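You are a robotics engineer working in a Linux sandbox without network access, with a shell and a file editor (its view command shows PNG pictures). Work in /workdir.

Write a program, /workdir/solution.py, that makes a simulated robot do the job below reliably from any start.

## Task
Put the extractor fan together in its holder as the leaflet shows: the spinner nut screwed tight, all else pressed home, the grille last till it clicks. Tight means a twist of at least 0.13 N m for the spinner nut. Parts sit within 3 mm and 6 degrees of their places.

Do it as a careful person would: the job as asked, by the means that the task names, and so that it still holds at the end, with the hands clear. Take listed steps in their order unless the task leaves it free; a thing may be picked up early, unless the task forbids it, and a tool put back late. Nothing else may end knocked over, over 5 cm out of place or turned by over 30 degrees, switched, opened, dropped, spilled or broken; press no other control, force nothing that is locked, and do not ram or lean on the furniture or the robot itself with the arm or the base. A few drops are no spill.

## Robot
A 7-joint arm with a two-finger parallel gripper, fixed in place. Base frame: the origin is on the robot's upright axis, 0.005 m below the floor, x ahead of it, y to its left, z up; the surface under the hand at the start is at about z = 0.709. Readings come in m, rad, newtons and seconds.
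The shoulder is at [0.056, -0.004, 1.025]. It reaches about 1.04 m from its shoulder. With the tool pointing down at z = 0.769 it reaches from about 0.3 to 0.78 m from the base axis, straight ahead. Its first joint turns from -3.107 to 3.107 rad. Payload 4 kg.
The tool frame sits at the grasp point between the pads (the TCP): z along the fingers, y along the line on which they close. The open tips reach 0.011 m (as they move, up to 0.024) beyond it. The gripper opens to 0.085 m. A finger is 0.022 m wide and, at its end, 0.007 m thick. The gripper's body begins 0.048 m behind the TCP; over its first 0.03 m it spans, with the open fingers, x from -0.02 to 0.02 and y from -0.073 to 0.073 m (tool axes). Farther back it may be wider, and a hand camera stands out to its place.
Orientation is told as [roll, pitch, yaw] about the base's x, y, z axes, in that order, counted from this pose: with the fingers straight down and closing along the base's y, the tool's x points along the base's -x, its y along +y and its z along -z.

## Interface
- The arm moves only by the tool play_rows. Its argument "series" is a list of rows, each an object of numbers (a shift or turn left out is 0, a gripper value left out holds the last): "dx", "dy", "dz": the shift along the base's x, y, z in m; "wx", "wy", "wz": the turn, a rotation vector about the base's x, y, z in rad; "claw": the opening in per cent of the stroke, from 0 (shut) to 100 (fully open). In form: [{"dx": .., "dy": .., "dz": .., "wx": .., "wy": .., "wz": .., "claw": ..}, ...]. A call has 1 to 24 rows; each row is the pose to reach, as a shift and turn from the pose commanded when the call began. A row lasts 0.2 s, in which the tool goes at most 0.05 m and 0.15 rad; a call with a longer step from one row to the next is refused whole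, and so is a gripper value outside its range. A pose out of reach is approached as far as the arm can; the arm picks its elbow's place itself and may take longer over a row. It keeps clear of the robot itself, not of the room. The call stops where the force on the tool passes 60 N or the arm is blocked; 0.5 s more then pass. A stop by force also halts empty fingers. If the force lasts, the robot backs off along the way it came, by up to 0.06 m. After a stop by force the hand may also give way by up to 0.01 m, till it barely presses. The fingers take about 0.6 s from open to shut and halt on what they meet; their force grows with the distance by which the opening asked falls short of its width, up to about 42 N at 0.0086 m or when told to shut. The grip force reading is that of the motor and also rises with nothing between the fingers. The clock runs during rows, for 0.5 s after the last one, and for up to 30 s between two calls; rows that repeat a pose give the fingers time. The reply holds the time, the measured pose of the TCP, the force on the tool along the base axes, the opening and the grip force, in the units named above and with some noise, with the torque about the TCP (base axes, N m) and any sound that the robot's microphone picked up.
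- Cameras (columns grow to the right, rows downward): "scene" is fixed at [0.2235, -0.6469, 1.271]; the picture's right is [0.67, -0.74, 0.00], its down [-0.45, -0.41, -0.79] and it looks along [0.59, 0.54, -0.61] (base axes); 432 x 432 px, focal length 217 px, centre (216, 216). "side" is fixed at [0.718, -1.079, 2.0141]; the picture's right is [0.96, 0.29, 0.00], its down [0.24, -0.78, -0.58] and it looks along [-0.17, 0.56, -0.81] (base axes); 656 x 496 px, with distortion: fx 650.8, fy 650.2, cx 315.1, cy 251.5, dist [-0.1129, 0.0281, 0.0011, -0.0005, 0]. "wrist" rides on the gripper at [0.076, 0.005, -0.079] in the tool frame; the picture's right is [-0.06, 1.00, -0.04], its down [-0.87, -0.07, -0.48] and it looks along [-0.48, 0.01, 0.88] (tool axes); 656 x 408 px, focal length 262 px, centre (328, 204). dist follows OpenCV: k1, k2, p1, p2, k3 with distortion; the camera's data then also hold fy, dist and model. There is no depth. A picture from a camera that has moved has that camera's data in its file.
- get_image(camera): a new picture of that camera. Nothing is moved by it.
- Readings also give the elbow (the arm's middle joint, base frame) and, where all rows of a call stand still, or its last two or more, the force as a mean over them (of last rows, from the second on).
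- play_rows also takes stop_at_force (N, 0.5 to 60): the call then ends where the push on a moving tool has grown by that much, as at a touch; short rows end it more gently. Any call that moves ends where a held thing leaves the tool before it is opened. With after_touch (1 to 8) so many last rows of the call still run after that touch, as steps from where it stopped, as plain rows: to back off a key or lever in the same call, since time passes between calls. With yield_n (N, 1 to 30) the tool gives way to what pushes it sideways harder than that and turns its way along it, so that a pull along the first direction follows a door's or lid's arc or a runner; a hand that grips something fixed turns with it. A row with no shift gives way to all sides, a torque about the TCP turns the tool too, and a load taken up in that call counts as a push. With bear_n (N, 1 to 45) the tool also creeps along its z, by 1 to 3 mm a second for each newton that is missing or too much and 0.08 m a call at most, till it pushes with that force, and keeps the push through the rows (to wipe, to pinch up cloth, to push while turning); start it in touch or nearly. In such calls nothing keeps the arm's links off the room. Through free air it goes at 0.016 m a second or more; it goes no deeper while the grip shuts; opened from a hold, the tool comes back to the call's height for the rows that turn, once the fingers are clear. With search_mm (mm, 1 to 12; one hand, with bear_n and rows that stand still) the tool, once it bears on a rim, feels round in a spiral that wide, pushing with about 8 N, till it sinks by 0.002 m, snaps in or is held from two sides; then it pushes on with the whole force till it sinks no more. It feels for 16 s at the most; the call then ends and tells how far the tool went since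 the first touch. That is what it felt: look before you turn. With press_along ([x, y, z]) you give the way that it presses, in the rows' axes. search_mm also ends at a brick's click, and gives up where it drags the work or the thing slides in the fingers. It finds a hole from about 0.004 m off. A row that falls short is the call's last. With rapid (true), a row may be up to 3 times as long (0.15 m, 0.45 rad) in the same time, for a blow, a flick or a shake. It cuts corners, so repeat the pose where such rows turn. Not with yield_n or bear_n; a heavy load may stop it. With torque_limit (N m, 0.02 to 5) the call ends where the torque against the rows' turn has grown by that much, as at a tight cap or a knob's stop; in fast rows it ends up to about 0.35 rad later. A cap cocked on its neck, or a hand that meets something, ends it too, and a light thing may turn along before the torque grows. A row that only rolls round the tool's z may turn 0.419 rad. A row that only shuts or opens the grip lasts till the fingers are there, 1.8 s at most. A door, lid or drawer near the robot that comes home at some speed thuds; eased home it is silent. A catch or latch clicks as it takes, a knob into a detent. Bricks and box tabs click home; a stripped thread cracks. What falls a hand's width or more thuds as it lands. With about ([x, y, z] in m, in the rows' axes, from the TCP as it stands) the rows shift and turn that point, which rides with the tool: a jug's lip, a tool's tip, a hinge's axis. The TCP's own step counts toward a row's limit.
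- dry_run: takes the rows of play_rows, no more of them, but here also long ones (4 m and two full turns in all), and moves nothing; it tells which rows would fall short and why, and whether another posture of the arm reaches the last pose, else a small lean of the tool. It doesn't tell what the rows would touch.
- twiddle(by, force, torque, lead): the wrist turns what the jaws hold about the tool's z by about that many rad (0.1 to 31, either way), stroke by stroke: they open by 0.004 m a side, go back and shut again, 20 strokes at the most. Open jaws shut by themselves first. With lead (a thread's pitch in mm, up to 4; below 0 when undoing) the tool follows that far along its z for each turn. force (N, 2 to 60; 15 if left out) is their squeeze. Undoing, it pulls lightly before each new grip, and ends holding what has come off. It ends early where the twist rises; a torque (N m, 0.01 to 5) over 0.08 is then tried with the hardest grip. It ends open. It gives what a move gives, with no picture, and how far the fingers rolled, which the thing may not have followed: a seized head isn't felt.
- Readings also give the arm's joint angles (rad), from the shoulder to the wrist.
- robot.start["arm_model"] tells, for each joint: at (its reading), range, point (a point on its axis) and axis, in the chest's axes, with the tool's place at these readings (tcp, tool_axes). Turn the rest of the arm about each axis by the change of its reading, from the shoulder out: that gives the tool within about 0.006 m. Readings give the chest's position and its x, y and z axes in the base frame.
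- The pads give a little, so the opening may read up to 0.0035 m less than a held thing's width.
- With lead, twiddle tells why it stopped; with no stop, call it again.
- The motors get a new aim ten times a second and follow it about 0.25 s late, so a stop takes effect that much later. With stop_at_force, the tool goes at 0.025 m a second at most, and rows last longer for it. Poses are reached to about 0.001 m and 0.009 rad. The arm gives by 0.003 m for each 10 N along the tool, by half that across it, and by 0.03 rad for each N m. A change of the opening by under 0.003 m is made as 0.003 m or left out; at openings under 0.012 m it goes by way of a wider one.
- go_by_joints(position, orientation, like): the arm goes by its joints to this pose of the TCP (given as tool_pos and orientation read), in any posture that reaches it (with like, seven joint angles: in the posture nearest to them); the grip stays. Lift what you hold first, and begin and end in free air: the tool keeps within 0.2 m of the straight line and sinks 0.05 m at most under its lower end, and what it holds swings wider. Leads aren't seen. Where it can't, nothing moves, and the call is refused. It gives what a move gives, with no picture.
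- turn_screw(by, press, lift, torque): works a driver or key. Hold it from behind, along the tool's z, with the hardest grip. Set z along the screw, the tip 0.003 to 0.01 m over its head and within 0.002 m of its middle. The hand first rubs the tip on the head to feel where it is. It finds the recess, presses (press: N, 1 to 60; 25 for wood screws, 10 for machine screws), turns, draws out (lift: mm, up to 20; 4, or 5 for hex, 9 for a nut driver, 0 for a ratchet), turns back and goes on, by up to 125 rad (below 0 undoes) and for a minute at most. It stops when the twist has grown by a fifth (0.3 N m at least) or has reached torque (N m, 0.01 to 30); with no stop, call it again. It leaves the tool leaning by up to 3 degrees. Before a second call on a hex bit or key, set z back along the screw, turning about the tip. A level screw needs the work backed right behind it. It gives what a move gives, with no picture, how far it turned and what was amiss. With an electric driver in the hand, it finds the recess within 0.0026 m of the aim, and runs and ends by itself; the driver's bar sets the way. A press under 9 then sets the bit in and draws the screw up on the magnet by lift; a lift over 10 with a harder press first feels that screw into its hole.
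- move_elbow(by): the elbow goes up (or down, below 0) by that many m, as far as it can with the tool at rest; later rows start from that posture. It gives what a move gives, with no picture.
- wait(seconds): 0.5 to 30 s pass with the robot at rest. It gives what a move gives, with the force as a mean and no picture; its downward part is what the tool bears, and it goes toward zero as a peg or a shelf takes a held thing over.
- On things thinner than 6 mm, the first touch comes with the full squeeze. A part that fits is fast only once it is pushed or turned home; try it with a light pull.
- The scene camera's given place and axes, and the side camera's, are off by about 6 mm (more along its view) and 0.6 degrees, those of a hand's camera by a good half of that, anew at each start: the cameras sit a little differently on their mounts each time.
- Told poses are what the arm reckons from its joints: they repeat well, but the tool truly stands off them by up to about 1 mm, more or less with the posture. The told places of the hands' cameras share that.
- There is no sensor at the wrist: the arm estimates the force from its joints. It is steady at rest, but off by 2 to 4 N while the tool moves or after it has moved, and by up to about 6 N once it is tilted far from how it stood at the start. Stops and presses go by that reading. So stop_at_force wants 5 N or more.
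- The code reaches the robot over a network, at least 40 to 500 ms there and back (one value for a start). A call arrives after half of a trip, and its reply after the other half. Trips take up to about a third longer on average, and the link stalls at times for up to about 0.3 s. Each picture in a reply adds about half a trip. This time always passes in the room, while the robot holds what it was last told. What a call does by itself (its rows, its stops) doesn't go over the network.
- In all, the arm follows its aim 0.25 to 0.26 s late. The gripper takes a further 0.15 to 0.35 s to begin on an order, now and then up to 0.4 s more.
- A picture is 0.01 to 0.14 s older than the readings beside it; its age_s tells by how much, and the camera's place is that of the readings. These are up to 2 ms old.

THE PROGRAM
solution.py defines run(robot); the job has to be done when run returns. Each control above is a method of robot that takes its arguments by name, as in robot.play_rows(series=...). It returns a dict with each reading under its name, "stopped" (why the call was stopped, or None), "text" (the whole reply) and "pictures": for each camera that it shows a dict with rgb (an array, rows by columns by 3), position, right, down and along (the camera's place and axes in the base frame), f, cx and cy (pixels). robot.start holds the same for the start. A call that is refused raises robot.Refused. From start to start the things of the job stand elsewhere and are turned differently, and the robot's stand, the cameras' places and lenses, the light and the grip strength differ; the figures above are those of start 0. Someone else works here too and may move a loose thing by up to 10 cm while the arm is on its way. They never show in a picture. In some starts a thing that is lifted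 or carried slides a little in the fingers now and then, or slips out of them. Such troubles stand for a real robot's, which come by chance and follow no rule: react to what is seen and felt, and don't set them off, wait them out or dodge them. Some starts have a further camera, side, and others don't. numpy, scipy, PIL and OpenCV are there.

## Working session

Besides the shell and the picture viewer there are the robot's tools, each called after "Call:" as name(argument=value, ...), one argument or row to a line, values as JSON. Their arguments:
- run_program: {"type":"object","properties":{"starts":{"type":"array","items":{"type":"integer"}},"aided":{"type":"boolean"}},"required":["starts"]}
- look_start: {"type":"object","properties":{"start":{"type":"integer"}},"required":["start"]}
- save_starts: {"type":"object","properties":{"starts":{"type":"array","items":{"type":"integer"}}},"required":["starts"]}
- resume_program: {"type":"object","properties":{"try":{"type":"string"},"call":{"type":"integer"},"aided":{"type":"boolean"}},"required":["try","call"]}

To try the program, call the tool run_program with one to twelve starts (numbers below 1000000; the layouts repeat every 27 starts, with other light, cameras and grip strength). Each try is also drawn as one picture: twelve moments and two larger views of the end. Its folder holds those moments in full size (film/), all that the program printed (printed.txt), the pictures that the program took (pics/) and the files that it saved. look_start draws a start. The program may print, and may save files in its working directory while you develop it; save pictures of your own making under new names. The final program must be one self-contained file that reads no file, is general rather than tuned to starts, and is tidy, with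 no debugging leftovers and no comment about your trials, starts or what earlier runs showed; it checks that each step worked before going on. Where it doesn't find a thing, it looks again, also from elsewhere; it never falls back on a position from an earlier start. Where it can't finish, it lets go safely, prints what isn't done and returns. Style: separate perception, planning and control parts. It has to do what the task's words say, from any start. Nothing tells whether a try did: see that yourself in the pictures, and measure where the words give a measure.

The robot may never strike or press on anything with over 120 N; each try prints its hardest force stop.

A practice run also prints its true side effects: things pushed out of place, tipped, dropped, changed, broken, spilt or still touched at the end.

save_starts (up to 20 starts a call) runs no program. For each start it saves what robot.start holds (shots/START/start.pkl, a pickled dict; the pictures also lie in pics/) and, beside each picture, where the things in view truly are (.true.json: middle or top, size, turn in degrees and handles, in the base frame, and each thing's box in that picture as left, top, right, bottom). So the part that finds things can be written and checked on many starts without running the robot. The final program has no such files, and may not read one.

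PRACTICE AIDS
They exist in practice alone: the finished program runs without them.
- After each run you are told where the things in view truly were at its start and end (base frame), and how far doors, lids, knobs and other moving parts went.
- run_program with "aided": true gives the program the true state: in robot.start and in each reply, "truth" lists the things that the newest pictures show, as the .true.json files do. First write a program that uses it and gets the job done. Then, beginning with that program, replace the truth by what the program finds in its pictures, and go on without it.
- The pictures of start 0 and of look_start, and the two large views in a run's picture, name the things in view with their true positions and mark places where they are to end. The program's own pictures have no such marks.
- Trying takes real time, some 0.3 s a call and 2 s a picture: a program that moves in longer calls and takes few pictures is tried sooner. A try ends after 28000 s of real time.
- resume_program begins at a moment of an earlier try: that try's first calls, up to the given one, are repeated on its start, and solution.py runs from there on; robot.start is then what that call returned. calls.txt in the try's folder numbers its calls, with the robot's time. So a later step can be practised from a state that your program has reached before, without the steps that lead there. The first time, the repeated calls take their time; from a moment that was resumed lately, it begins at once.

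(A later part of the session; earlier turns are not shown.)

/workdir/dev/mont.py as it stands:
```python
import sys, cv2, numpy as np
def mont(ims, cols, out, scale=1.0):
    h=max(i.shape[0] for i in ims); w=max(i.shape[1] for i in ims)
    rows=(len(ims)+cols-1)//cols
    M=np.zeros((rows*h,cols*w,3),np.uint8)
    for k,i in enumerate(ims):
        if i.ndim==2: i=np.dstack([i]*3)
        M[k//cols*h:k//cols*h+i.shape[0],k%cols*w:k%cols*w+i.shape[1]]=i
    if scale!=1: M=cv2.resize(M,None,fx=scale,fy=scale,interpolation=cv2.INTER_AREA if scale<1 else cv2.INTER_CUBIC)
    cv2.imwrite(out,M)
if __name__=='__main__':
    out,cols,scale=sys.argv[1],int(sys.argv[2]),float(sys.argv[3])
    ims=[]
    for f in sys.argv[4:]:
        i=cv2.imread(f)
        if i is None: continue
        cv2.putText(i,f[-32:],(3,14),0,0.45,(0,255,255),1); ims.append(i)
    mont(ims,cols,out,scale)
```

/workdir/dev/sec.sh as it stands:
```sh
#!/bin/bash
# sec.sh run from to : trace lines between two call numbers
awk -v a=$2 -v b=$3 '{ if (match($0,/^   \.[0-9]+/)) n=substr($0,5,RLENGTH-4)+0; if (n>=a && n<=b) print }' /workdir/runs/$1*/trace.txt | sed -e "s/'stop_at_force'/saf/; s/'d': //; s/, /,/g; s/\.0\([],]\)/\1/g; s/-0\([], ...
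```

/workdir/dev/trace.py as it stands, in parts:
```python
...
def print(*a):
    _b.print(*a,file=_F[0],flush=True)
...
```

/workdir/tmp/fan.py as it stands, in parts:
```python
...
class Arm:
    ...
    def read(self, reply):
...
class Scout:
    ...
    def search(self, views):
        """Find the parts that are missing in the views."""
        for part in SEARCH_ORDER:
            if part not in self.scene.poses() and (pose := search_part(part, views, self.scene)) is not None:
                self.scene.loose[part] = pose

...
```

View /workdir/tmp/m.png

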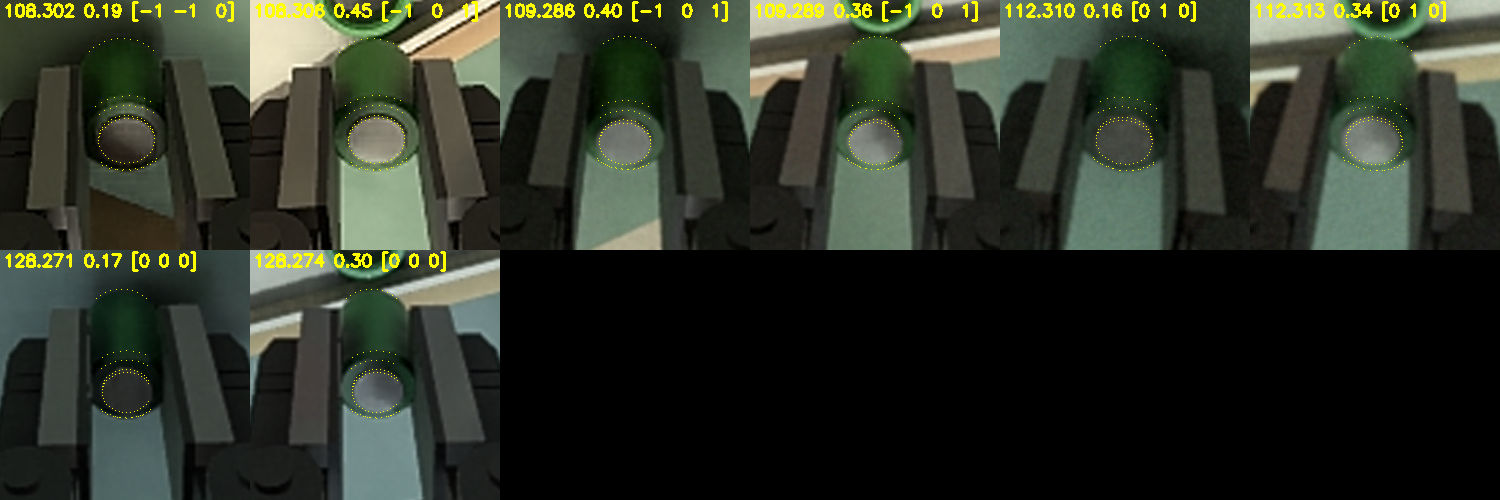

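Call:
run_program(
  starts=[110,111,113,114,115,116,117,118,119,120,121,122],
  aided=true,
)

```text
start 110: the program ran to its end; ended at 976 s after 398 calls; force stops 0; side effects: none; picture: runs/018_start110/film.png
truly, at the start (base frame, m): capacitor middle [0.614, -0.283, 0.836], turned 172.0 degrees; humidity sensor middle [0.421, 0.604, 0.836], turned -140.0 degrees; fan motor middle [0.457, 0.008, 0.846], turned -87.0 degrees; impeller middle [0.427, 0.268, 0.838], turned -78.0 degrees; spinner nut middle [0.519, -0.058, 0.834], turned -69.0 degrees; timer module middle [0.434, 0.422, 0.833], turned -48.0 degrees; terminal block middle [0.709, 0.014, 0.833], turned 83.0 degrees; front grille middle [0.592, 0.506, 0.849], turned -75.0 degrees
truly, at the end (base frame, m): humidity sensor middle [0.549, 0.204, 0.912], turned -173.0 degrees; fan motor middle [0.622, 0.2, 0.87], turned 115.0 degrees; impeller middle [0.622, 0.2, 0.887], turned -95.0 degrees; timer module middle [0.618, 0.127, 0.912], turned 87.0 degrees; front grille middle [0.622, 0.2, 0.925], turned -93.0 degrees; fan housing middle [0.622, 0.2, 0.866], turned -93.0 degrees; leaflet middle [0.922, 0.258, 0.963], turned -86.0 degrees

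start 111: the program did not end by itself; ended at 74 s after 36 calls; force stops 0; side effects: none; picture: runs/018_start111/film.png
truly, at the start (base frame, m): capacitor middle [0.612, -0.153, 0.765], turned -81.0 degrees; humidity sensor middle [0.275, -0.194, 0.765], turned 37.0 degrees; fan motor middle [0.087, -0.513, 0.774], turned 101.0 degrees; impeller middle [0.219, -0.32, 0.767], turned -21.0 degrees; spinner nut middle [0.245, -0.652, 0.763], turned 36.0 degrees; timer module middle [0.07, -0.611, 0.762], turned -134.0 degrees; terminal block middle [0.145, -0.394, 0.762], turned -52.0 degrees; front grille middle [0.498, -0.263, 0.777], turned 43.0 degrees; fan housing middle [0.318, -0.462, 0.793], turned -136.0 degrees
truly, at the end (base frame, m): capacitor middle [0.612, -0.153, 0.765], turned -81.0 degrees; humidity sensor middle [0.275, -0.194, 0.765], turned 37.0 degrees; fan motor middle [0.087, -0.513, 0.774], turned 101.0 degrees; impeller middle [0.219, -0.32, 0.767], turned -21.0 degrees; spinner nut middle [0.245, -0.652, 0.763], turned 36.0 degrees; timer module middle [0.07, -0.611, 0.762], turned -134.0 degrees; terminal block middle [0.145, -0.394, 0.762], turned -52.0 degrees; front grille middle [0.498, -0.263, 0.777], turned 43.0 degrees

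start 113: the program ran to its end; ended at 54 s after 28 calls; force stops 0; side effects: none; picture: runs/018_start113/film.png
truly, at the start (base frame, m): capacitor middle [0.413, 0.369, 0.913], turned -50.0 degrees; humidity sensor middle [0.313, -0.326, 0.913], turned -40.0 degrees; fan motor middle [0.532, -0.249, 0.922], turned -106.0 degrees; impeller middle [0.476, -0.381, 0.915], turned -31.0 degrees; spinner nut middle [0.446, 0.324, 0.911], turned 175.0 degrees; timer module middle [0.332, -0.151, 0.909], turned 30.0 degrees; terminal block middle [0.45, -0.173, 0.909], turned -161.0 degrees; front grille middle [0.598, 0.277, 0.925], turned 76.0 degrees
truly, at the end (base frame, m): capacitor middle [0.413, 0.369, 0.913], turned -50.0 degrees; humidity sensor middle [0.313, -0.326, 0.913], turned -40.0 degrees; fan motor middle [0.532, -0.249, 0.922], turned -106.0 degrees; impeller middle [0.476, -0.381, 0.915], turned -31.0 degrees; spinner nut middle [0.446, 0.324, 0.911], turned 175.0 degrees; timer module middle [0.332, -0.151, 0.909], turned 30.0 degrees; terminal block middle [0.45, -0.173, 0.909], turned -161.0 degrees; front grille middle [0.598, 0.277, 0.925], turned 76.0 degrees

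start 114: the program ran to its end; ended at 964 s after 405 calls; force stops 0; side effects: none; picture: runs/018_start114/film.png
truly, at the start (base frame, m): capacitor middle [0.528, -0.011, 0.663], turned 52.0 degrees; humidity sensor middle [0.605, 0.146, 0.663], turned -146.0 degrees; fan motor middle [0.522, -0.104, 0.671], turned -121.0 degrees; impeller middle [0.687, -0.553, 0.664], turned -156.0 degrees; spinner nut middle [0.564, -0.491, 0.661], turned 6.0 degrees; timer module middle [0.802, -0.325, 0.66], turned 113.0 degrees; terminal block middle [0.52, -0.564, 0.66], turned 31.0 degrees; front grille middle [0.746, 0.05, 0.673], turned 127.0 degrees; fan housing middle [0.715, -0.207, 0.687], turned -96.0 degrees
truly, at the end (base frame, m): capacitor middle [0.764, -0.245, 0.724], turned 84.0 degrees; humidity sensor middle [0.605, 0.146, 0.663], turned -146.0 degrees; fan motor middle [0.715, -0.206, 0.69], turned 130.0 degrees; impeller middle [0.715, -0.206, 0.704], turned -64.0 degrees; spinner nut middle [0.715, -0.206, 0.725], turned -91.0 degrees; timer module middle [0.709, -0.266, 0.724], turned 84.0 degrees; terminal block middle [0.721, -0.147, 0.723], turned 85.0 degrees; front grille middle [0.746, 0.05, 0.673], turned 127.0 degrees; leaflet middle [1.048, -0.196, 0.775], turned -86.0 degrees; fan housing middle [0.715, -0.206, 0.687], turned -96.0 degrees

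start 115: the program ran to its end; ended at 987 s after 350 calls; force stops 0; side effects: none; picture: runs/018_start115/film.png
truly, at the start (base frame, m): capacitor middle [0.24, 0.43, 0.707], turned 103.0 degrees; humidity sensor middle [0.276, 0.307, 0.707], turned -141.0 degrees; fan motor middle [0.427, 0.235, 0.715], turned -41.0 degrees; impeller middle [0.584, 0.216, 0.709], turned 76.0 degrees; spinner nut middle [0.478, 0.142, 0.705], turned 122.0 degrees; timer module middle [0.143, 0.52, 0.704], turned 75.0 degrees; terminal block middle [0.642, 0.125, 0.704], turned -60.0 degrees; front grille middle [0.364, 0.57, 0.718], turned 113.0 degrees
truly, at the end (base frame, m): capacitor middle [0.494, 0.415, 0.771], turned 137.0 degrees; humidity sensor middle [0.411, 0.326, 0.771], turned -151.0 degrees; fan motor middle [0.453, 0.371, 0.736], turned -22.0 degrees; impeller middle [0.453, 0.371, 0.75], turned 105.0 degrees; spinner nut middle [0.453, 0.371, 0.771], turned 166.0 degrees; timer module middle [0.497, 0.329, 0.771], turned -43.0 degrees; terminal block middle [0.408, 0.413, 0.77], turned 137.0 degrees; front grille middle [0.453, 0.371, 0.782], turned 137.0 degrees; fan housing middle [0.453, 0.371, 0.733], turned -43.0 degrees; leaflet middle [0.697, 0.484, 0.814], turned -39.0 degrees

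start 116: the program ran to its end; ended at 1855 s after 807 calls; force stops 0; side effects: none; picture: runs/018_start116/film.png
truly, at the start (base frame, m): capacitor middle [0.606, -0.206, 0.672], turned 135.0 degrees; humidity sensor middle [0.509, 0.155, 0.672], turned -170.0 degrees; fan motor middle [0.548, -0.22, 0.68], turned 99.0 degrees; impeller middle [0.686, -0.369, 0.673], turned -170.0 degrees; spinner nut middle [0.598, 0.393, 0.67], turned 74.0 degrees; timer module middle [0.599, -0.365, 0.669], turned -23.0 degrees; terminal block middle [0.532, -0.358, 0.669], turned -63.0 degrees; front grille middle [0.64, 0.248, 0.682], turned -44.0 degrees
truly, at the end (base frame, m): capacitor middle [0.726, -0.087, 0.732], turned 89.0 degrees; humidity sensor middle [0.637, -0.07, 0.669], turned 164.0 degrees; fan motor middle [0.666, -0.085, 0.699], turned -146.0 degrees; impeller middle [0.666, -0.085, 0.712], turned -159.0 degrees; spinner nut middle [0.666, -0.085, 0.733], turned 101.0 degrees; timer module middle [0.665, -0.145, 0.732], turned -91.0 degrees; terminal block middle [0.667, -0.025, 0.732], turned -91.0 degrees; front grille middle [0.64, 0.248, 0.682], turned -44.0 degrees; fan housing middle [0.666, -0.085, 0.696], turned -91.0 degrees

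start 117: the program ran to its end; ended at 1115 s after 364 calls; force stops 0; side effects: none; picture: runs/018_start117/film.png
truly, at the start (base frame, m): capacitor middle [0.376, -0.141, 0.742], turned 145.0 degrees; humidity sensor middle [0.484, -0.422, 0.742], turned 13.0 degrees; fan motor middle [0.352, -0.309, 0.753], turned 145.0 degrees; impeller middle [0.572, -0.416, 0.743], turned -115.0 degrees; spinner nut middle [0.371, 0.144, 0.74], turned 166.0 degrees; timer module middle [0.41, 0.114, 0.74], turned -34.0 degrees; terminal block middle [0.36, -0.4, 0.741], turned 64.0 degrees; front grille middle [0.578, 0.101, 0.753], turned -102.0 degrees; fan housing middle [0.557, -0.174, 0.768], turned -94.0 degrees; leaflet middle [0.814, -0.196, 0.854], turned -103.0 degrees
truly, at the end (base frame, m): capacitor middle [0.631, -0.18, 0.807], turned 86.0 degrees; humidity sensor middle [0.484, -0.169, 0.807], turned 39.0 degrees; fan motor middle [0.558, -0.174, 0.771], turned 178.0 degrees; impeller middle [0.558, -0.174, 0.786], turned -99.0 degrees; spinner nut middle [0.558, -0.174, 0.808], turned 149.0 degrees; timer module middle [0.552, -0.248, 0.807], turned 86.0 degrees; terminal block middle [0.563, -0.101, 0.806], turned 85.0 degrees; front grille middle [0.558, -0.174, 0.818], turned -94.0 degrees; fan housing middle [0.558, -0.174, 0.768], turned -94.0 degrees; leaflet middle [0.814, -0.196, 0.854], turned -103.0 degrees

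start 118: the program ran to its end; ended at 831 s after 330 calls; force stops 0; side effects: none; picture: runs/018_start118/film.png
truly, at the start (base frame, m): capacitor middle [0.52, 0.331, 0.8], turned 85.0 degrees; humidity sensor middle [0.412, 0.126, 0.8], turned -51.0 degrees; fan motor middle [0.464, 0.384, 0.81], turned 133.0 degrees; impeller middle [0.568, -0.012, 0.802], turned 10.0 degrees; spinner nut middle [0.627, -0.266, 0.798], turned 117.0 degrees; timer module middle [0.719, -0.126, 0.797], turned 32.0 degrees; terminal block middle [0.404, 0.308, 0.797], turned 71.0 degrees; front grille middle [0.518, 0.601, 0.812], turned -125.0 degrees; fan housing middle [0.598, 0.178, 0.829], turned -88.0 degrees
truly, at the end (base frame, m): humidity sensor middle [0.528, 0.175, 0.872], turned -49.0 degrees; fan motor middle [0.598, 0.178, 0.832], turned -137.0 degrees; impeller middle [0.598, 0.178, 0.848], turned 28.0 degrees; spinner nut middle [0.598, 0.178, 0.872], turned 62.0 degrees; timer module middle [0.601, 0.107, 0.872], turned -88.0 degrees; terminal block middle [0.596, 0.249, 0.871], turned 92.0 degrees; front grille middle [0.598, 0.178, 0.884], turned -178.0 degrees; fan housing middle [0.598, 0.178, 0.829], turned -88.0 degrees; leaflet middle [0.935, 0.179, 0.93], turned -82.0 degrees

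start 119: the program ran to its end; ended at 810 s after 330 calls; force stops 0; side effects: none; picture: runs/018_start119/film.png
truly, at the start (base frame, m): capacitor middle [0.204, -0.841, 0.668], turned 31.0 degrees; humidity sensor middle [0.771, -0.095, 0.668], turned -4.0 degrees; fan motor middle [0.159, -0.49, 0.68], turned 59.0 degrees; impeller middle [0.284, -0.313, 0.67], turned 158.0 degrees; spinner nut middle [0.631, -0.062, 0.666], turned -74.0 degrees; timer module middle [0.209, -0.636, 0.668], turned 45.0 degrees; terminal block middle [0.325, -0.544, 0.667], turned -108.0 degrees; front grille middle [0.602, -0.21, 0.679], turned -118.0 degrees
truly, at the end (base frame, m): capacitor middle [0.498, -0.516, 0.73], turned -135.0 degrees; humidity sensor middle [0.395, -0.414, 0.73], turned -60.0 degrees; fan motor middle [0.446, -0.464, 0.696], turned 124.0 degrees; impeller middle [0.446, -0.464, 0.71], turned 159.0 degrees; spinner nut middle [0.446, -0.464, 0.73], turned 117.0 degrees; timer module middle [0.395, -0.516, 0.73], turned 45.0 degrees; terminal block middle [0.497, -0.413, 0.729], turned -136.0 degrees; front grille middle [0.446, -0.464, 0.74], turned -135.0 degrees; fan housing middle [0.446, -0.464, 0.693], turned -135.0 degrees; leaflet middle [0.685, -0.621, 0.794], turned -128.0 degrees

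start 120: the program ran to its end; ended at 618 s after 291 calls; force stops 0; side effects: none; picture: runs/018_start120/film.png
truly, at the start (base frame, m): capacitor middle [0.473, -0.285, 0.838], turned -21.0 degrees; humidity sensor middle [0.119, -0.635, 0.838], turned -24.0 degrees; fan motor middle [0.274, -0.548, 0.848], turned 97.0 degrees; impeller middle [0.159, -0.829, 0.84], turned -104.0 degrees; spinner nut middle [0.346, -0.393, 0.836], turned 112.0 degrees; timer module middle [0.103, -0.69, 0.835], turned 65.0 degrees; terminal block middle [0.525, -0.208, 0.835], turned 161.0 degrees; front grille middle [0.653, -0.306, 0.85], turned 60.0 degrees; fan housing middle [0.436, -0.514, 0.866], turned -134.0 degrees
truly, at the end (base frame, m): capacitor middle [0.473, -0.285, 0.838], turned -21.0 degrees; humidity sensor middle [0.119, -0.635, 0.838], turned -24.0 degrees; fan motor middle [0.436, -0.514, 0.869], turned 151.0 degrees; impeller middle [0.449, -0.524, 0.918], turned -1.0 degrees; spinner nut middle [0.346, -0.393, 0.836], turned 112.0 degrees; timer module middle [0.103, -0.69, 0.835], turned 65.0 degrees; terminal block middle [0.525, -0.208, 0.835], turned 161.0 degrees; front grille middle [0.653, -0.306, 0.85], turned 60.0 degrees; fan housing middle [0.436, -0.514, 0.866], turned -134.0 degrees

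start 121: the program ran to its end; ended at 849 s after 334 calls; force stops 0; side effects: none; picture: runs/018_start121/film.png
truly, at the start (base frame, m): capacitor middle [0.258, -0.552, 0.723], turned 85.0 degrees; humidity sensor middle [0.435, -0.156, 0.723], turned 117.0 degrees; fan motor middle [0.053, -0.629, 0.73], turned 171.0 degrees; impeller middle [0.199, -0.664, 0.724], turned 147.0 degrees; spinner nut middle [0.306, -0.358, 0.721], turned -78.0 degrees; timer module middle [0.327, -0.608, 0.719], turned 20.0 degrees; terminal block middle [0.514, -0.198, 0.719], turned -107.0 degrees; front grille middle [0.555, -0.329, 0.734], turned 38.0 degrees; fan housing middle [0.41, -0.465, 0.749], turned -135.0 degrees
truly, at the end (base frame, m): capacitor middle [0.453, -0.508, 0.789], turned 46.0 degrees; humidity sensor middle [0.366, -0.422, 0.789], turned 96.0 degrees; fan motor middle [0.41, -0.465, 0.752], turned 61.0 degrees; impeller middle [0.41, -0.465, 0.768], turned 160.0 degrees; spinner nut middle [0.41, -0.465, 0.79], turned -122.0 degrees; timer module middle [0.366, -0.509, 0.789], turned 45.0 degrees; terminal block middle [0.453, -0.421, 0.789], turned -135.0 degrees; front grille middle [0.41, -0.465, 0.801], turned 46.0 degrees; fan housing middle [0.41, -0.465, 0.749], turned -134.0 degrees; leaflet middle [0.618, -0.651, 0.834], turned -124.0 degrees

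start 122: the program ran to its end; ended at 845 s after 335 calls; force stops 0; side effects: none; picture: runs/018_start122/film.png
truly, at the start (base frame, m): capacitor middle [0.374, 0.138, 0.774], turned -43.0 degrees; humidity sensor middle [0.497, -0.466, 0.774], turned -115.0 degrees; fan motor middle [0.525, -0.37, 0.786], turned -179.0 degrees; impeller middle [0.381, -0.229, 0.776], turned 173.0 degrees; spinner nut middle [0.347, 0.014, 0.773], turned 59.0 degrees; timer module middle [0.576, -0.455, 0.772], turned 136.0 degrees; terminal block middle [0.443, -0.617, 0.773], turned 63.0 degrees; front grille middle [0.559, 0.08, 0.786], turned 158.0 degrees; fan housing middle [0.547, -0.173, 0.801], turned -95.0 degrees
truly, at the end (base frame, m): capacitor middle [0.622, -0.18, 0.84], turned -95.0 degrees; humidity sensor middle [0.472, -0.168, 0.84], turned -91.0 degrees; fan motor middle [0.547, -0.173, 0.804], turned -125.0 degrees; impeller middle [0.547, -0.173, 0.819], turned 176.0 degrees; spinner nut middle [0.547, -0.173, 0.841], turned 109.0 degrees; timer module middle [0.541, -0.249, 0.84], turned -95.0 degrees; terminal block middle [0.553, -0.098, 0.839], turned 85.0 degrees; front grille middle [0.547, -0.173, 0.851], turned 85.0 degrees; fan housing middle [0.547, -0.173, 0.801], turned -95.0 degrees; leaflet middle [0.885, -0.271, 0.91], turned -91.0 degrees
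```

```bash
cd /workdir; dev/rep.py 018
```

```text
018_start110 OK  t976 n398 cpu 52 mot:rM! imp:M! spi:MttttP tim:rrM! ter:rrM! cap:MP hum:rMsP gri:rM!
018_start111 BAD t74 n36  .36 play {'d': [0.0, 0.0, 0.0]} t74 [605.9, -7.1, 889.1] [0.0, 0.0, 3.13] F [-1.0, -1.0, -2.0] g85.3  
018_start113 BAD t54 n28 cpu 1 
       .22 refused
       .24 refused
       .26 refused
       .28 refused
       .28 Stopped, as go_by_joints was refused: it found no way there; nothing moved. Not fitted: motor, impeller, spinner nut, timer module, terminal block, ca
018_start114 BAD t964 n405 cpu 52 mot:rM! imp:rMP! spi:MtttP tim:rrM! ter:rrMs! cap:MsP
       .331 capacitor: a pose is out of reach
       .349 capacitor: it moved while being looked at
       .368 capacitor: it moved while being looked at
       .375 capacitor: there is no way to take it
       .382 capacitor: there is no way to take it
       .389 capacitor: there is no way to take it
       .396 capacitor: there is no way to take it
       .403 capacitor: there is no way to take it
       .405 Stopped, as the capacitor could not be fitted. Not fitted: capacitor, humidity sensor, grille
018_start115 OK  t987 n350 cpu 39 mot:rrM! imp:M! spi:MtttP tim:rrM! ter:rMs! cap:MP hum:MsP gri:Ms!
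       .70 refused
018_start116 BAD t1855 n807 cpu 63 mot:rM! imp:M! spi:MtttP tim:rrMsssMsssMsssMsssMsssMsssP! ter:rrM! cap:rMP hum:MP
       .212 timer module: it did not find its way in
       .267 timer module: it did not find its way in
       .320 timer module: it did not find its way in
       .375 timer module: it did not find its way in
       .426 timer module: it did not find its way in
       .631 humidity sensor: its top is 6.0 mm off
       .655 humidity sensor: it is nowhere to be seen
       .680 humidity sensor: it is nowhere to be seen
       ...
       .805 humidity sensor: it is nowhere to be seen
       .807 Stopped, as the humidity sensor could not be fitted. Not fitted: humidity sensor, grille
018_start117 OK  t1115 n364 cpu 48 mot:rrM! imp:M! spi:MttttP tim:rMM! ter:Ms! cap:MsP hum:MsP gri:Msss!
       .188 timer module: it left the fingers
018_start118 OK  t831 n330 cpu 41 mot:rM! imp:M! spi:MtttP tim:rM! ter:rMs! cap:MsP hum:MsP gri:rM!
018_start119 OK  t810 n330 cpu 43 mot:rM! imp:M! spi:MtttP tim:MM! ter:rMs! cap:rMsP hum:MsP gri:M!
       .145 timer module: it left the fingers
018_start120 BAD t618 n291 cpu 198 mot:rrM! imp:rM
       .113 impeller: it left the fingers
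       .140 impeller: it left the fingers
       .164 impeller: it is nowhere to be seen
       .189 impeller: it is nowhere to be seen
       .214 impeller: it is nowhere to be seen
       .239 impeller: it is nowhere to be seen
       .264 impeller: it is nowhere to be seen
       .289 impeller: it is nowhere to be seen
       .291 Stopped, as the impeller could not be fitted. Not fitted: impeller, spinner nut, timer module, terminal block, capacitor, humidity sensor, grille
018_start121 OK  t849 n334 cpu 40 mot:rM! imp:M! spi:MtttP tim:rrMs! ter:rMs! cap:MsP hum:MMP gri:Ms!
       .279 humidity sensor: the fingers shut to 0.0 mm instead of 14.9 mm
018_start122 OK  t845 n335 cpu 44 mot:rM! imp:M! spi:MttttP tim:rrMs! ter:rMs! cap:MP hum:MsP gri:M!
```

```bash
cd /workdir && cat runs/018_start111/printed.txt; ls runs/018_start111; echo ---113; dev/sec.sh 018_start113 16 28; python3 - <<'E'
import pickle,numpy as np
st,log=pickle.load(open('/workdir/runs/018_start113/log.pkl','rb'))
for i in range(19,28):
    n,k,d=log[i]
    if n!='get_image': print(i+1,np.round(k['like'],2),np.round(k['position'],3),'' if isinstance(d,str) else d['joint angles'])
E
echo ---114; dev/sec.sh 018_start114 308 331
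```

```text
calls.txt
film
film.png
pics
printed.txt
solution.py
trace.txt
---113
.16 go_b  t36 [516.1,-205,1167.4] [0,0.4,2.72] F [-1,0,1] g85.3 
.17 go_b  t40 [44.2,-499.3,1167.4] [0,0.4,1.54] F [0,0,-1] g85.3 
.18 pic
.19 go_b  t43 [417,-350.2,1167.5] [0,0.4,2.36] F [-2,-1,0] g85.3 
.20 go_b  t46 [558.7,25.2,1167.9] [0,0.4,-3.09] F [-1,0,0] g85.3 
.21 go_b  t49 [379.2,384.9,1167.3] [0,0.4,-2.27] F [0,1,1] g85.3 
.22 go_by_joints REFUSED it found no way there; nothing moved
.23 go_b  t51 [198,480.3,1167.1] [0,0.4,-1.86] F [0,1,-1] g85.3 
.24 go_by_joints REFUSED it found no way there; nothing moved
.25 go_b  t53 [97.2,498.9,1166.9] [0,0.4,-1.65] F [0,1,0] g85.3 
.26 go_by_joints REFUSED it found no way there; nothing moved
.27 go_b  t54 [45.8,499.9,1167.1] [0,0.4,-1.54] F [1,0,0] g85.3 
.28 go_by_joints REFUSED it found no way there; nothing moved
Stopped,as go_by_joints was refused: it found no way there; nothing moved. Not fitted: motor,impeller,spinner nut,timer module,terminal block,capacitor,humidity sensor,grille
END calls 28 cpu 1
20 [ 0.05  0.16  0.01  1.38 -0.01  1.21  0.01] [0.559 0.025 1.167] [0.033, 0.152, -0.016, 1.381, 0.0, 1.204, 0.005]
21 [ 0.88  0.16  0.01  1.38 -0.    1.21  0.  ] [0.38  0.384 1.167] [0.831, 0.157, -0.058, 1.379, 0.017, 1.204, -0.016]
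22 [1.7  0.16 0.   1.38 0.   1.21 0.  ] [-0.004  0.496  1.168] 
23 [ 1.27  0.16 -0.03  1.38  0.01  1.21 -0.01] [0.198 0.481 1.167] [1.26, 0.155, -0.033, 1.381, 0.007, 1.204, -0.01]
24 [1.7  0.16 0.   1.38 0.   1.21 0.  ] [-0.004  0.496  1.168] 
25 [ 1.48  0.16 -0.02  1.38  0.    1.21 -0.  ] [0.097 0.498 1.167] [1.501, 0.155, 0.009, 1.379, -0.002, 1.206, 0.002]
26 [1.7  0.16 0.   1.38 0.   1.21 0.  ] [-0.004  0.496  1.168] 
27 [ 1.6   0.16  0.    1.38 -0.    1.21  0.  ] [0.046 0.5   1.167] [1.555, 0.157, -0.051, 1.377, 0.012, 1.206, -0.009]
28 [1.7  0.16 0.   1.38 0.   1.21 0.  ] [-0.004  0.496  1.168] 
---114
.308 pic ([0.528,-0.011,0.663],52,0)
.309 play {saf: 10,[-0.6,0.2,-55]} t824 [525.2,-9.2,686.8] [0,0.15,2.47] F [0,0,0] g49.1 
.310 play {[0,0,0]} t825 [525.1,-9.3,687] [0,0.15,2.47] F [1,0,1] g30.8 
.311 pic ([0.528,-0.012,0.663],52,0,'inhand',[0,0,24])
HELD d [-0.7,0,0] [0,0,0] s0.34
.312 play {[0,0,55]} t827 [524.5,-9,742.1] [0,0.15,2.47] F [0,1,-1] g30.8 
.313 go_b  t830 [685.5,-104.4,793] [0.03,0.17,2.72] F [0,1,-1] g30.8 
.314 go_b  t832 [771.4,-212.8,787.2] [0,0.16,3.04] F [0,1,-1] g30.8 
.315 pic ([0.776,-0.213,0.763],85,0,'inhand',[1,0,25])
HELD d [9.7,0,10.7] [0,20.9,0] s0.43
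HOUSE d [-0.9,0] -0.06
.316 play {[1.2,-0.2,-16]} t834 [770.8,-211.9,781.4] [0,0.03,3.05] F [2,0,0] g30.8 
.317 play {[1.8,-1.1,-10.2]} t835 [770,-212.5,781.7] [0,0.03,3.05] F [2,0,0] g30.8 
.318 play {[2.6,-0.5,-10.5]} t836 [770,-212.4,781.9] [0,0.03,3.05] F [2,0,0] g30.8 
.319 play {[2.6,-0.6,-10.7]} t837 [768.7,-211.6,780.9] [0,0.02,3.05] F [3,0,0] g30.8 
.320 play {[3.9,-1.4,-9.7]} t838 [767.8,-211.8,780.7] [0,0.02,3.05] F [3,0,1] g30.8 
HOME [772.6,-213,760.6] mouth 6.6
.321 play {saf: 7,[0,0,-11.6]} t840 [768.5,-211.6,769.4] [0,0.02,3.05] F [1,0,1] g30.8 
.322 play {'bear_n': 12,'search_mm': 4,'press_along': [0,0,-1],[0,0,0]} t848 [763.4,-242.4,751.8] [0.09,0.02,3.02] F [1,-2,0] g30.8 row 2: the arm was blocked
.323 play {saf: 46,[0,0,-32.2]} t853 [766.5,-244.4,748.7] [0.08,0.03,3.03] F [-12,0,32] g31.6 
.324 play {[-2.1,-0.2,11]} t854 [766.8,-244.1,748.7] [0.09,0.04,3.02] F [-2,-2,18] g31.6 
.325 play {[-0.6,-0.4,6.2]} t855 [766.7,-243.9,748.7] [0.09,0.04,3.02] F [4,-4,11] g31.6 
.326 play {[0.2,-0.6,3.5]} t856 [765.9,-243.8,748.7] [0.09,0.03,3.02] F [4,-3,6] g31.6 
.327 play {[0.3,-0.6,2]} t856 [765.4,-243.8,748.8] [0.09,0.03,3.02] F [3,-3,4] g31.6 
.328 play {[0.1,-0.5,1.3]} t857 [764.6,-243.5,748.7] [0.09,0.03,3.02] F [3,-2,4] g31.6 
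.329 play {[0,0,0]} t859 [764.5,-243.5,748.8] [0.09,0.03,3.03] F [1,0,0] g38.8 
.330 play {[0,0,33.9]} t860 [761.5,-243.4,777] [0.08,0.02,3.03] F [1,0,0] g38.8 
PRESS capacitor tcp expected 758.9
.331 play {[0,0,0]} t862 [761.6,-243.5,777.8] [0.08,0.02,3.03] F [1,0,0] g0.0 
capacitor: a pose is out of reach; trying again
```

```bash
cd /workdir && echo ---117; dev/sec.sh 018_start117 184 193 | grep -v "play {\[0,0,0\]"; echo ---119; dev/sec.sh 018_start119 141 150| grep -v "play {\[0,0,0\]"; echo ---120; dev/sec.sh 018_start120 104 141 | grep -v "play {\[0,0,0\]"
```

```text
---117
.184 pic ([0.451,0.296,0.742],-176,0)
.185 play {saf: 10,[-0.3,0,-54.9]} t661 [450.1,295,764.4] [0,0,-1.5] F [0,0,0] g35.6 
.187 pic ([0.45,0.296,0.742],-176,1,'inhand',[1,0,23])
HELD d [-0.2,0,0] [0,0,0] s0.61
.188 play {[0,0,55]} t665 [449.9,295.3,816] [0,0,-1.5] F [-1,0,-1] g0.0 row 4: the held thing left the tool
timer module: it left the fingers; trying again
.190 play {[0,0,49.5]} t668 [449.8,295.2,865.5] [0,0,-1.5] F [0,0,1] g7.9 
.192 go_b  t672 [441.5,241.8,1010.2] [0,0.3,-1.83] F [0,0,0] g84.8 
.193 pic ([0.451,0.295,0.742],-179,0)
---119
.141 pic ([0.209,-0.636,0.668],45,0)
.142 play {saf: 10,[0,0,-54.7]} t449 [209,-636,692.3] [0,0,2.35] F [-1,0,0] g35.5 
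.144 pic ([0.209,-0.636,0.668],45,0,'inhand',[0,0,24])
HELD d [0,-0.1,0] [0,0,0] s0.52
.145 play {[0,0,55]} t452 [208.9,-635.3,746.5] [0,0,2.35] F [0,0,0] g0.0 row 4: the held thing left the tool
timer module: it left the fingers; trying again
.147 play {[0,0,41.7]} t454 [208.6,-634.9,788.3] [0,0,2.35] F [-1,-1,0] g8.0 
.149 go_b  t460 [622.5,-62.2,935.7] [0,0.3,-2.88] F [-1,1,-1] g84.8 
.150 pic ([0.206,-0.633,0.668],45,0)
---120
.104 go_b  t211 [153.4,-774.3,952.2] [0,0.4,1.57] F [2,1,-1] g85.2 
.105 pic ([0.159,-0.829,0.84],-104,0)
PLAN [159.2,-829.1,839.3] flips 0 ('to',[197,-562],0) pitch 29.0 w [33.1,51.1]
.107 go_b  t222 [155.3,-822.3,920.4] [0,-0.5,-1.04] F [1,1,-2] g51.2 
.108 pic ([0.159,-0.829,0.84],-104,0)
.109 play {saf: 10,[-0.2,-0.1,-54.8]} t224 [155.3,-822.4,865.7] [0.01,-0.5,-1.05] F [1,0,-2] g51.2 
.111 play {[0,0,55]} t228 [155.5,-822.1,921.3] [0.01,-0.5,-1.05] F [2,0,-3] g33.2 
.112 go_b  t231 [173.1,-699.3,921.8] [-0.01,-0.37,-0.26] F [1,-1,-2] g33.2 
.113 go_b  t234 [187.1,-577.4,919.5] [0,-0.48,0.46] F [0,0,-2] g0.0 the held thing left the tool
impeller: it left the fingers; trying again
.115 play {[0,0,48.3]} t236 [188,-576.7,968.4] [0,-0.48,0.46] F [0,0,-3] g8.0 
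.117 go_b  t243 [624.5,-65.3,1105.5] [0,0.3,1.83] F [1,0,-1] g85.2 
.118 pic ([0.21,-0.554,0.84],1,0)
.119 go_b  t244 [490.4,-223,1106] [0,0.3,1.31] F [0,1,-2] g85.2 
.120 pic ([0.21,-0.554,0.84],1,0)
.121 go_b  t247 [356.2,-388.7,1105.6] [0,0.3,0.79] F [2,1,-1] g85.2 
.122 pic ([0.21,-0.554,0.84],1,0)
.123 go_b  t248 [223.9,-527.7,1101.2] [0,0.4,0.79] F [1,0,-1] g85.2 
.124 pic ([0.21,-0.554,0.84],1,0)
.125 go_b  t251 [72.1,-687.6,1100.6] [0,0.4,0.78] F [2,0,-2] g85.2 
.126 pic ([0.21,-0.554,0.84],1,0)
.127 go_b  t257 [252.4,-549.1,985.7] [0,0.3,0] F [2,-1,-1] g85.2 
.128 pic ([0.21,-0.554,0.84],1,0)
.129 go_b  t260 [213.4,-549.8,950.2] [0,-0.1,-0.26] F [1,0,-2] g85.2 
.130 pic ([0.21,-0.554,0.84],1,0)
PLAN [211,-554.7,839.3] flips 0 mount pitch 0.0 w [33.1,51.1]
.132 go_b  t269 [211.2,-554.5,918.8] [0,0,1.84] F [1,0,-2] g51.2 
.133 pic ([0.21,-0.554,0.84],1,0)
.134 play {saf: 10,[-0.2,-0.1,-55.4]} t272 [211.2,-554.1,862.8] [0,0,1.84] F [1,0,-1] g51.2 
.136 pic ([0.21,-0.554,0.84],1,0,'inhand',[-1,0,23])
HELD d [-0.9,-0.1,0] [0,0,-1.4] s0.34
.137 play {[0,0,55]} t276 [211.1,-555,918.5] [0,0,1.84] F [1,1,-2] g32.0 
.138 go_b  t277 [210.4,-554.9,968.1] [0.01,0.06,1.84] F [1,1,-2] g32.0 
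.139 go_b  t279 [437.4,-513,1025.5] [-0.01,0.06,2.09] F [1,0,-2] g32.0 
.140 go_b  t280 [436.5,-514.3,976.8] [0,0,2.09] F [1,0,-1] g0.0 the held thing left the tool
impeller: it left the fingers; trying again
```

```bash
cd /workdir && cat > dev/t_slide.py <<'E'
import sys,re,glob,ast,numpy as np
for d in sorted(sum([glob.glob(f'/workdir/runs/{a}*') for a in sys.argv[1:]],[])):
    L=open(d+'/trace.txt').read().split('\n'); first=None
    for i,l in enumerate(L):
        if l.startswith('=='): part=l.split()[1][:3]
        if l.startswith(' PLAN'): first=None
        if 'inhand' in l:
            t=ast.literal_eval(l.split('pic ')[1]); p=np.array(t[-1]); first=(p,t[2]) if first is None else first
            h=L[i+1] if L[i+1].startswith(' HELD') else ''
            big=h and max(abs(x) for x in ast.literal_eval(re.search(r'\[.*?\]',h)[0]))>1.6
            if np.abs(p-first[0]).max()>1.5 or big or abs(t[2]-first[1])>2: print(d[-12:],part,l.split()[0],'true d',p-first[0],'tilt',t[2],h)
E
python3 dev/t_slide.py 018; python3 dev/t_ins.py tim 018_start116; dev/sec.sh 018_start116 172 192; grep SCENE runs/018_start116/trace.txt
```

```text
018_start110 mot .50 true d [0. 0. 0.] tilt 0  HELD d [-2.5, 0.2, 8.9] [0.0, 9.9, 0.0] s0.53
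018_start114 cap .315 true d [ 1. -0.  1.] tilt 0  HELD d [9.7, 0.0, 10.7] [-0.0, 20.9, 0.0] s0.43
018_start116 hum .615 true d [0. 0. 0.] tilt 0  HELD d [-7.7, -0.1, 10.0] [0.0, 3.7, 0.0] s0.45
018_start117 gri .341 true d [ 1. -1. -2.] tilt 0  HELD d [4.9, 0.0, -2.1] [0.0, -3.2, 0.1] s0.23
018_start118 tim .170 true d [ 2. -1. -1.] tilt 0  HELD d [0.1, 0.0, 0.1] [-0.0, 0.1, 0.0] s0.40
018_start119 mot .54 true d [0. 0. 0.] tilt 1  HELD d [-1.8, 0.0, -1.8] [0.0, -0.4, 0.0] s0.47
018_start119 tim .171 true d [-1. -1.  2.] tilt 0  HELD d [0.9, -0.0, -0.0] [-0.0, -0.0, -0.0] s0.61
018_start119 gri .319 true d [0. 0. 0.] tilt 0  HELD d [-2.7, 0.0, -0.0] [-0.0, -0.0, 0.4] s0.08
018_start119 gri .323 true d [ 0. -0.  1.] tilt 0  HELD d [2.3, 0.0, -1.8] [-0.0, 0.0, -0.4] s0.50
tim 018_116   first  0.3  0.1  7.4 | search  0.6  0.8  6.2 | end  0.9  0.2 11.4 F[-1  1  2] dyaw 0.01 
tim 018_116   first  0.3 -0.1  6.9 | search  0.3  0.3  6.0 | end  0.3  0.8 11.1 F[1 1 1] dyaw 0.00 
tim 018_116   first  0.4  0.1  7.2 | search -1.0  1.1  5.8 | end -0.3  0.2 10.9 F[0 0 2] dyaw 0.00 
tim 018_116   first  0.4  0.2  7.5 | search -0.6  0.3  6.1 | end -0.1  0.0 10.8 F[-1  0  1] dyaw -0.01 
tim 018_116   first  0.4  0.8  7.2 | search  0.4  1.5  6.1 | end  0.4  0.5 10.1 F[0 1 0] dyaw 0.00 
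tim 018_116   first  0.4 -0.0  7.2 | search  0.4  0.4  6.1 | end -1.8  0.9 18.3 F[1 1 0] dyaw 0.01 
tim 018_116   first  0.5  0.4  7.3 | search -1.2  1.3  6.2 | end -0.1  0.8 10.5 F[-1 -1  1] dyaw 0.00 
tim 018_116   first  0.5 -0.1  7.0 | search  0.4  0.8  6.0 | end -0.6  0.0 10.2 F[ 0  1 -2] dyaw -0.01 
tim 018_116   first  0.6  0.1  7.1 | search  0.1  1.0  6.0 | end  0.1  0.1 10.7 F[-1 -1 -1] dyaw 0.00 
tim 018_116   first  0.6  0.4  7.1 | search -0.7  0.4  5.7 | end -2.3  1.5 18.7 F[ 1  2 -2] dyaw -0.01 
tim 018_116   first  0.6 -0.2  7.0 | search -0.7  0.8  5.6 | end -2.4  0.5 21.3 F[ 0  1 -1] dyaw 0.01 
tim 018_116   first  0.7  0.1  6.8 | search -1.0  0.6  5.9 | end  0.3 -0.1 10.7 F[-2  0 -2] dyaw 0.00 
tim 018_116   first  0.7  0.3  7.1 | search  0.7  1.2  5.7 | end  1.2 -0.0 10.3 F[ 0  0 -3] dyaw 0.00 
tim 018_116   first  0.7  0.4  7.2 | search -0.6  0.7  5.6 | end -1.0  2.2 22.1 F[0 0 0] dyaw -0.02 
tim 018_116   first  0.9 -0.1  5.0 | search  0.7 -0.4  4.0 | end  0.5 -0.4  4.4 F[-3  1  4] dyaw 0.02 
tim 018_116   first -0.1  0.4  7.0 | search -0.2 -1.5  7.5 | end -1.4 -2.0 20.8 F[0 2 0] dyaw -0.01 
tim 018_116   first -0.2 -0.1  7.2 | search -0.5  0.2  5.7 | end -0.9  0.3 10.6 F[ 0  0 -1] dyaw 0.00 
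tim 018_116   first -0.6  0.1  7.3 | search -2.5 -0.4  6.9 | end -0.3  0.2 10.2 F[ 1  0 -2] dyaw 0.00 
.172 go_b  t596 [556.4,-315.2,817.3] [0,0.4,-1.31] F [-1,2,-2] g85.1 
.173 pic ([0.542,-0.263,0.672],-106,0)
.174 go_b  t602 [550.7,-230.2,775.7] [0,-0.4,-1.83] F [-2,-2,1] g85.1 
.175 pic ([0.542,-0.263,0.672],-106,0)
MARK [(0,[]),(0,[0.02]),(1,[0.287,0.298]),(-1,[])]
MARK [(0,[]),(0,[0.02]),(1,[0.287,0.298]),(-1,[])]
PLAN [541.7,-262.8,671.4] flips 0 mount pitch 0.0 w [14.5,32.5]
.176 play {[0,0,0]} t604 [550.5,-230.1,775.7] [0,-0.4,-1.84] F [2,0,1] g32.6 
.177 go_b  t608 [541.9,-262.6,750.1] [0,0,2.86] F [-1,-2,0] g32.6 
.178 pic ([0.542,-0.263,0.672],-106,0)
.179 play {saf: 10,[-0.2,-0.2,-55.3]} t612 [541.7,-262.4,694.3] [0,0,2.86] F [0,-1,0] g32.6 
.180 play {[0,0,0]} t613 [541.7,-262.6,695.4] [0,0,2.86] F [-1,0,0] g14.4 
.181 pic ([0.542,-0.263,0.672],-106,0,'inhand',[0,0,23])
HELD d [0.2,0,0] [0,0,0] s0.54
.182 play {[0,0,55]} t615 [541,-262.7,749.9] [0,0,2.86] F [-2,0,-1] g14.4 
.183 go_b  t617 [665.5,-145.7,794.1] [0,0,3.12] F [-1,0,-1] g14.4 
.184 pic ([0.666,-0.146,0.771],-92,0,'inhand',[1,0,23])
HELD d [-0.6,0,0] [0,0.4,0] s0.70
HOUSE d [-0.2,0.4] 0.21
.185 play {[0.3,0.4,-27.9]} t619 [665.6,-145.7,766.7] [0,0,3.12] F [2,-2,1] g14.4 
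.186 play {[0.1,0.2,-0.3]} t620 [665.6,-145.6,766.7] [0,-0.01,3.12] F [0,0,-1] g14.4 
.187 play {[0.1,0.2,-0.3]} t621 [664.9,-144.5,765.3] [0,-0.01,3.12] F [-1,0,-2] g14.4 
.188 play {[0.5,-0.4,0.4]} t622 [666.3,-145,766.3] [0,-0.01,3.12] F [0,0,1] g14.4 
.189 play {[-0.2,-0.1,-0.1]} t623 [665.8,-145.3,766.3] [-0.01,0,3.12] F [0,0,-1] g14.4 
HOME [665.8,-145.3,755.7] mouth 6.5
.190 play {saf: 7,[0,0,-11.5]} t625 [665.2,-145.4,763] [0,0,3.12] F [0,1,2] g14.4 row 5: F
.191 play {'bear_n': 12,'search_mm': 4,'press_along': [0,0,-1],[0,0,0]} t632 [663.3,-144.8,762.6] [0.01,0.02,3.12] F [0,-1,2] g14.4 row 2: it sank and bears again,or is held from two sides
.192 play {[0,0,15]} t633 [663.1,-144.5,776.9] [0.01,0.02,3.12] F [-1,-1,-2] g14.4 
SCENE [666.3, -85.7, 721.5] -91.3 [0.907, 0.925] zt 661.2 mount [0.9, -0.1, 1.7] missing []
```

```bash
cd /workdir && python3 dev/mont.py tmp/m.png 3 0.66 $(ls runs/018_start113/pics/*wrist.png | head -9)
```

```text
(no output)
```

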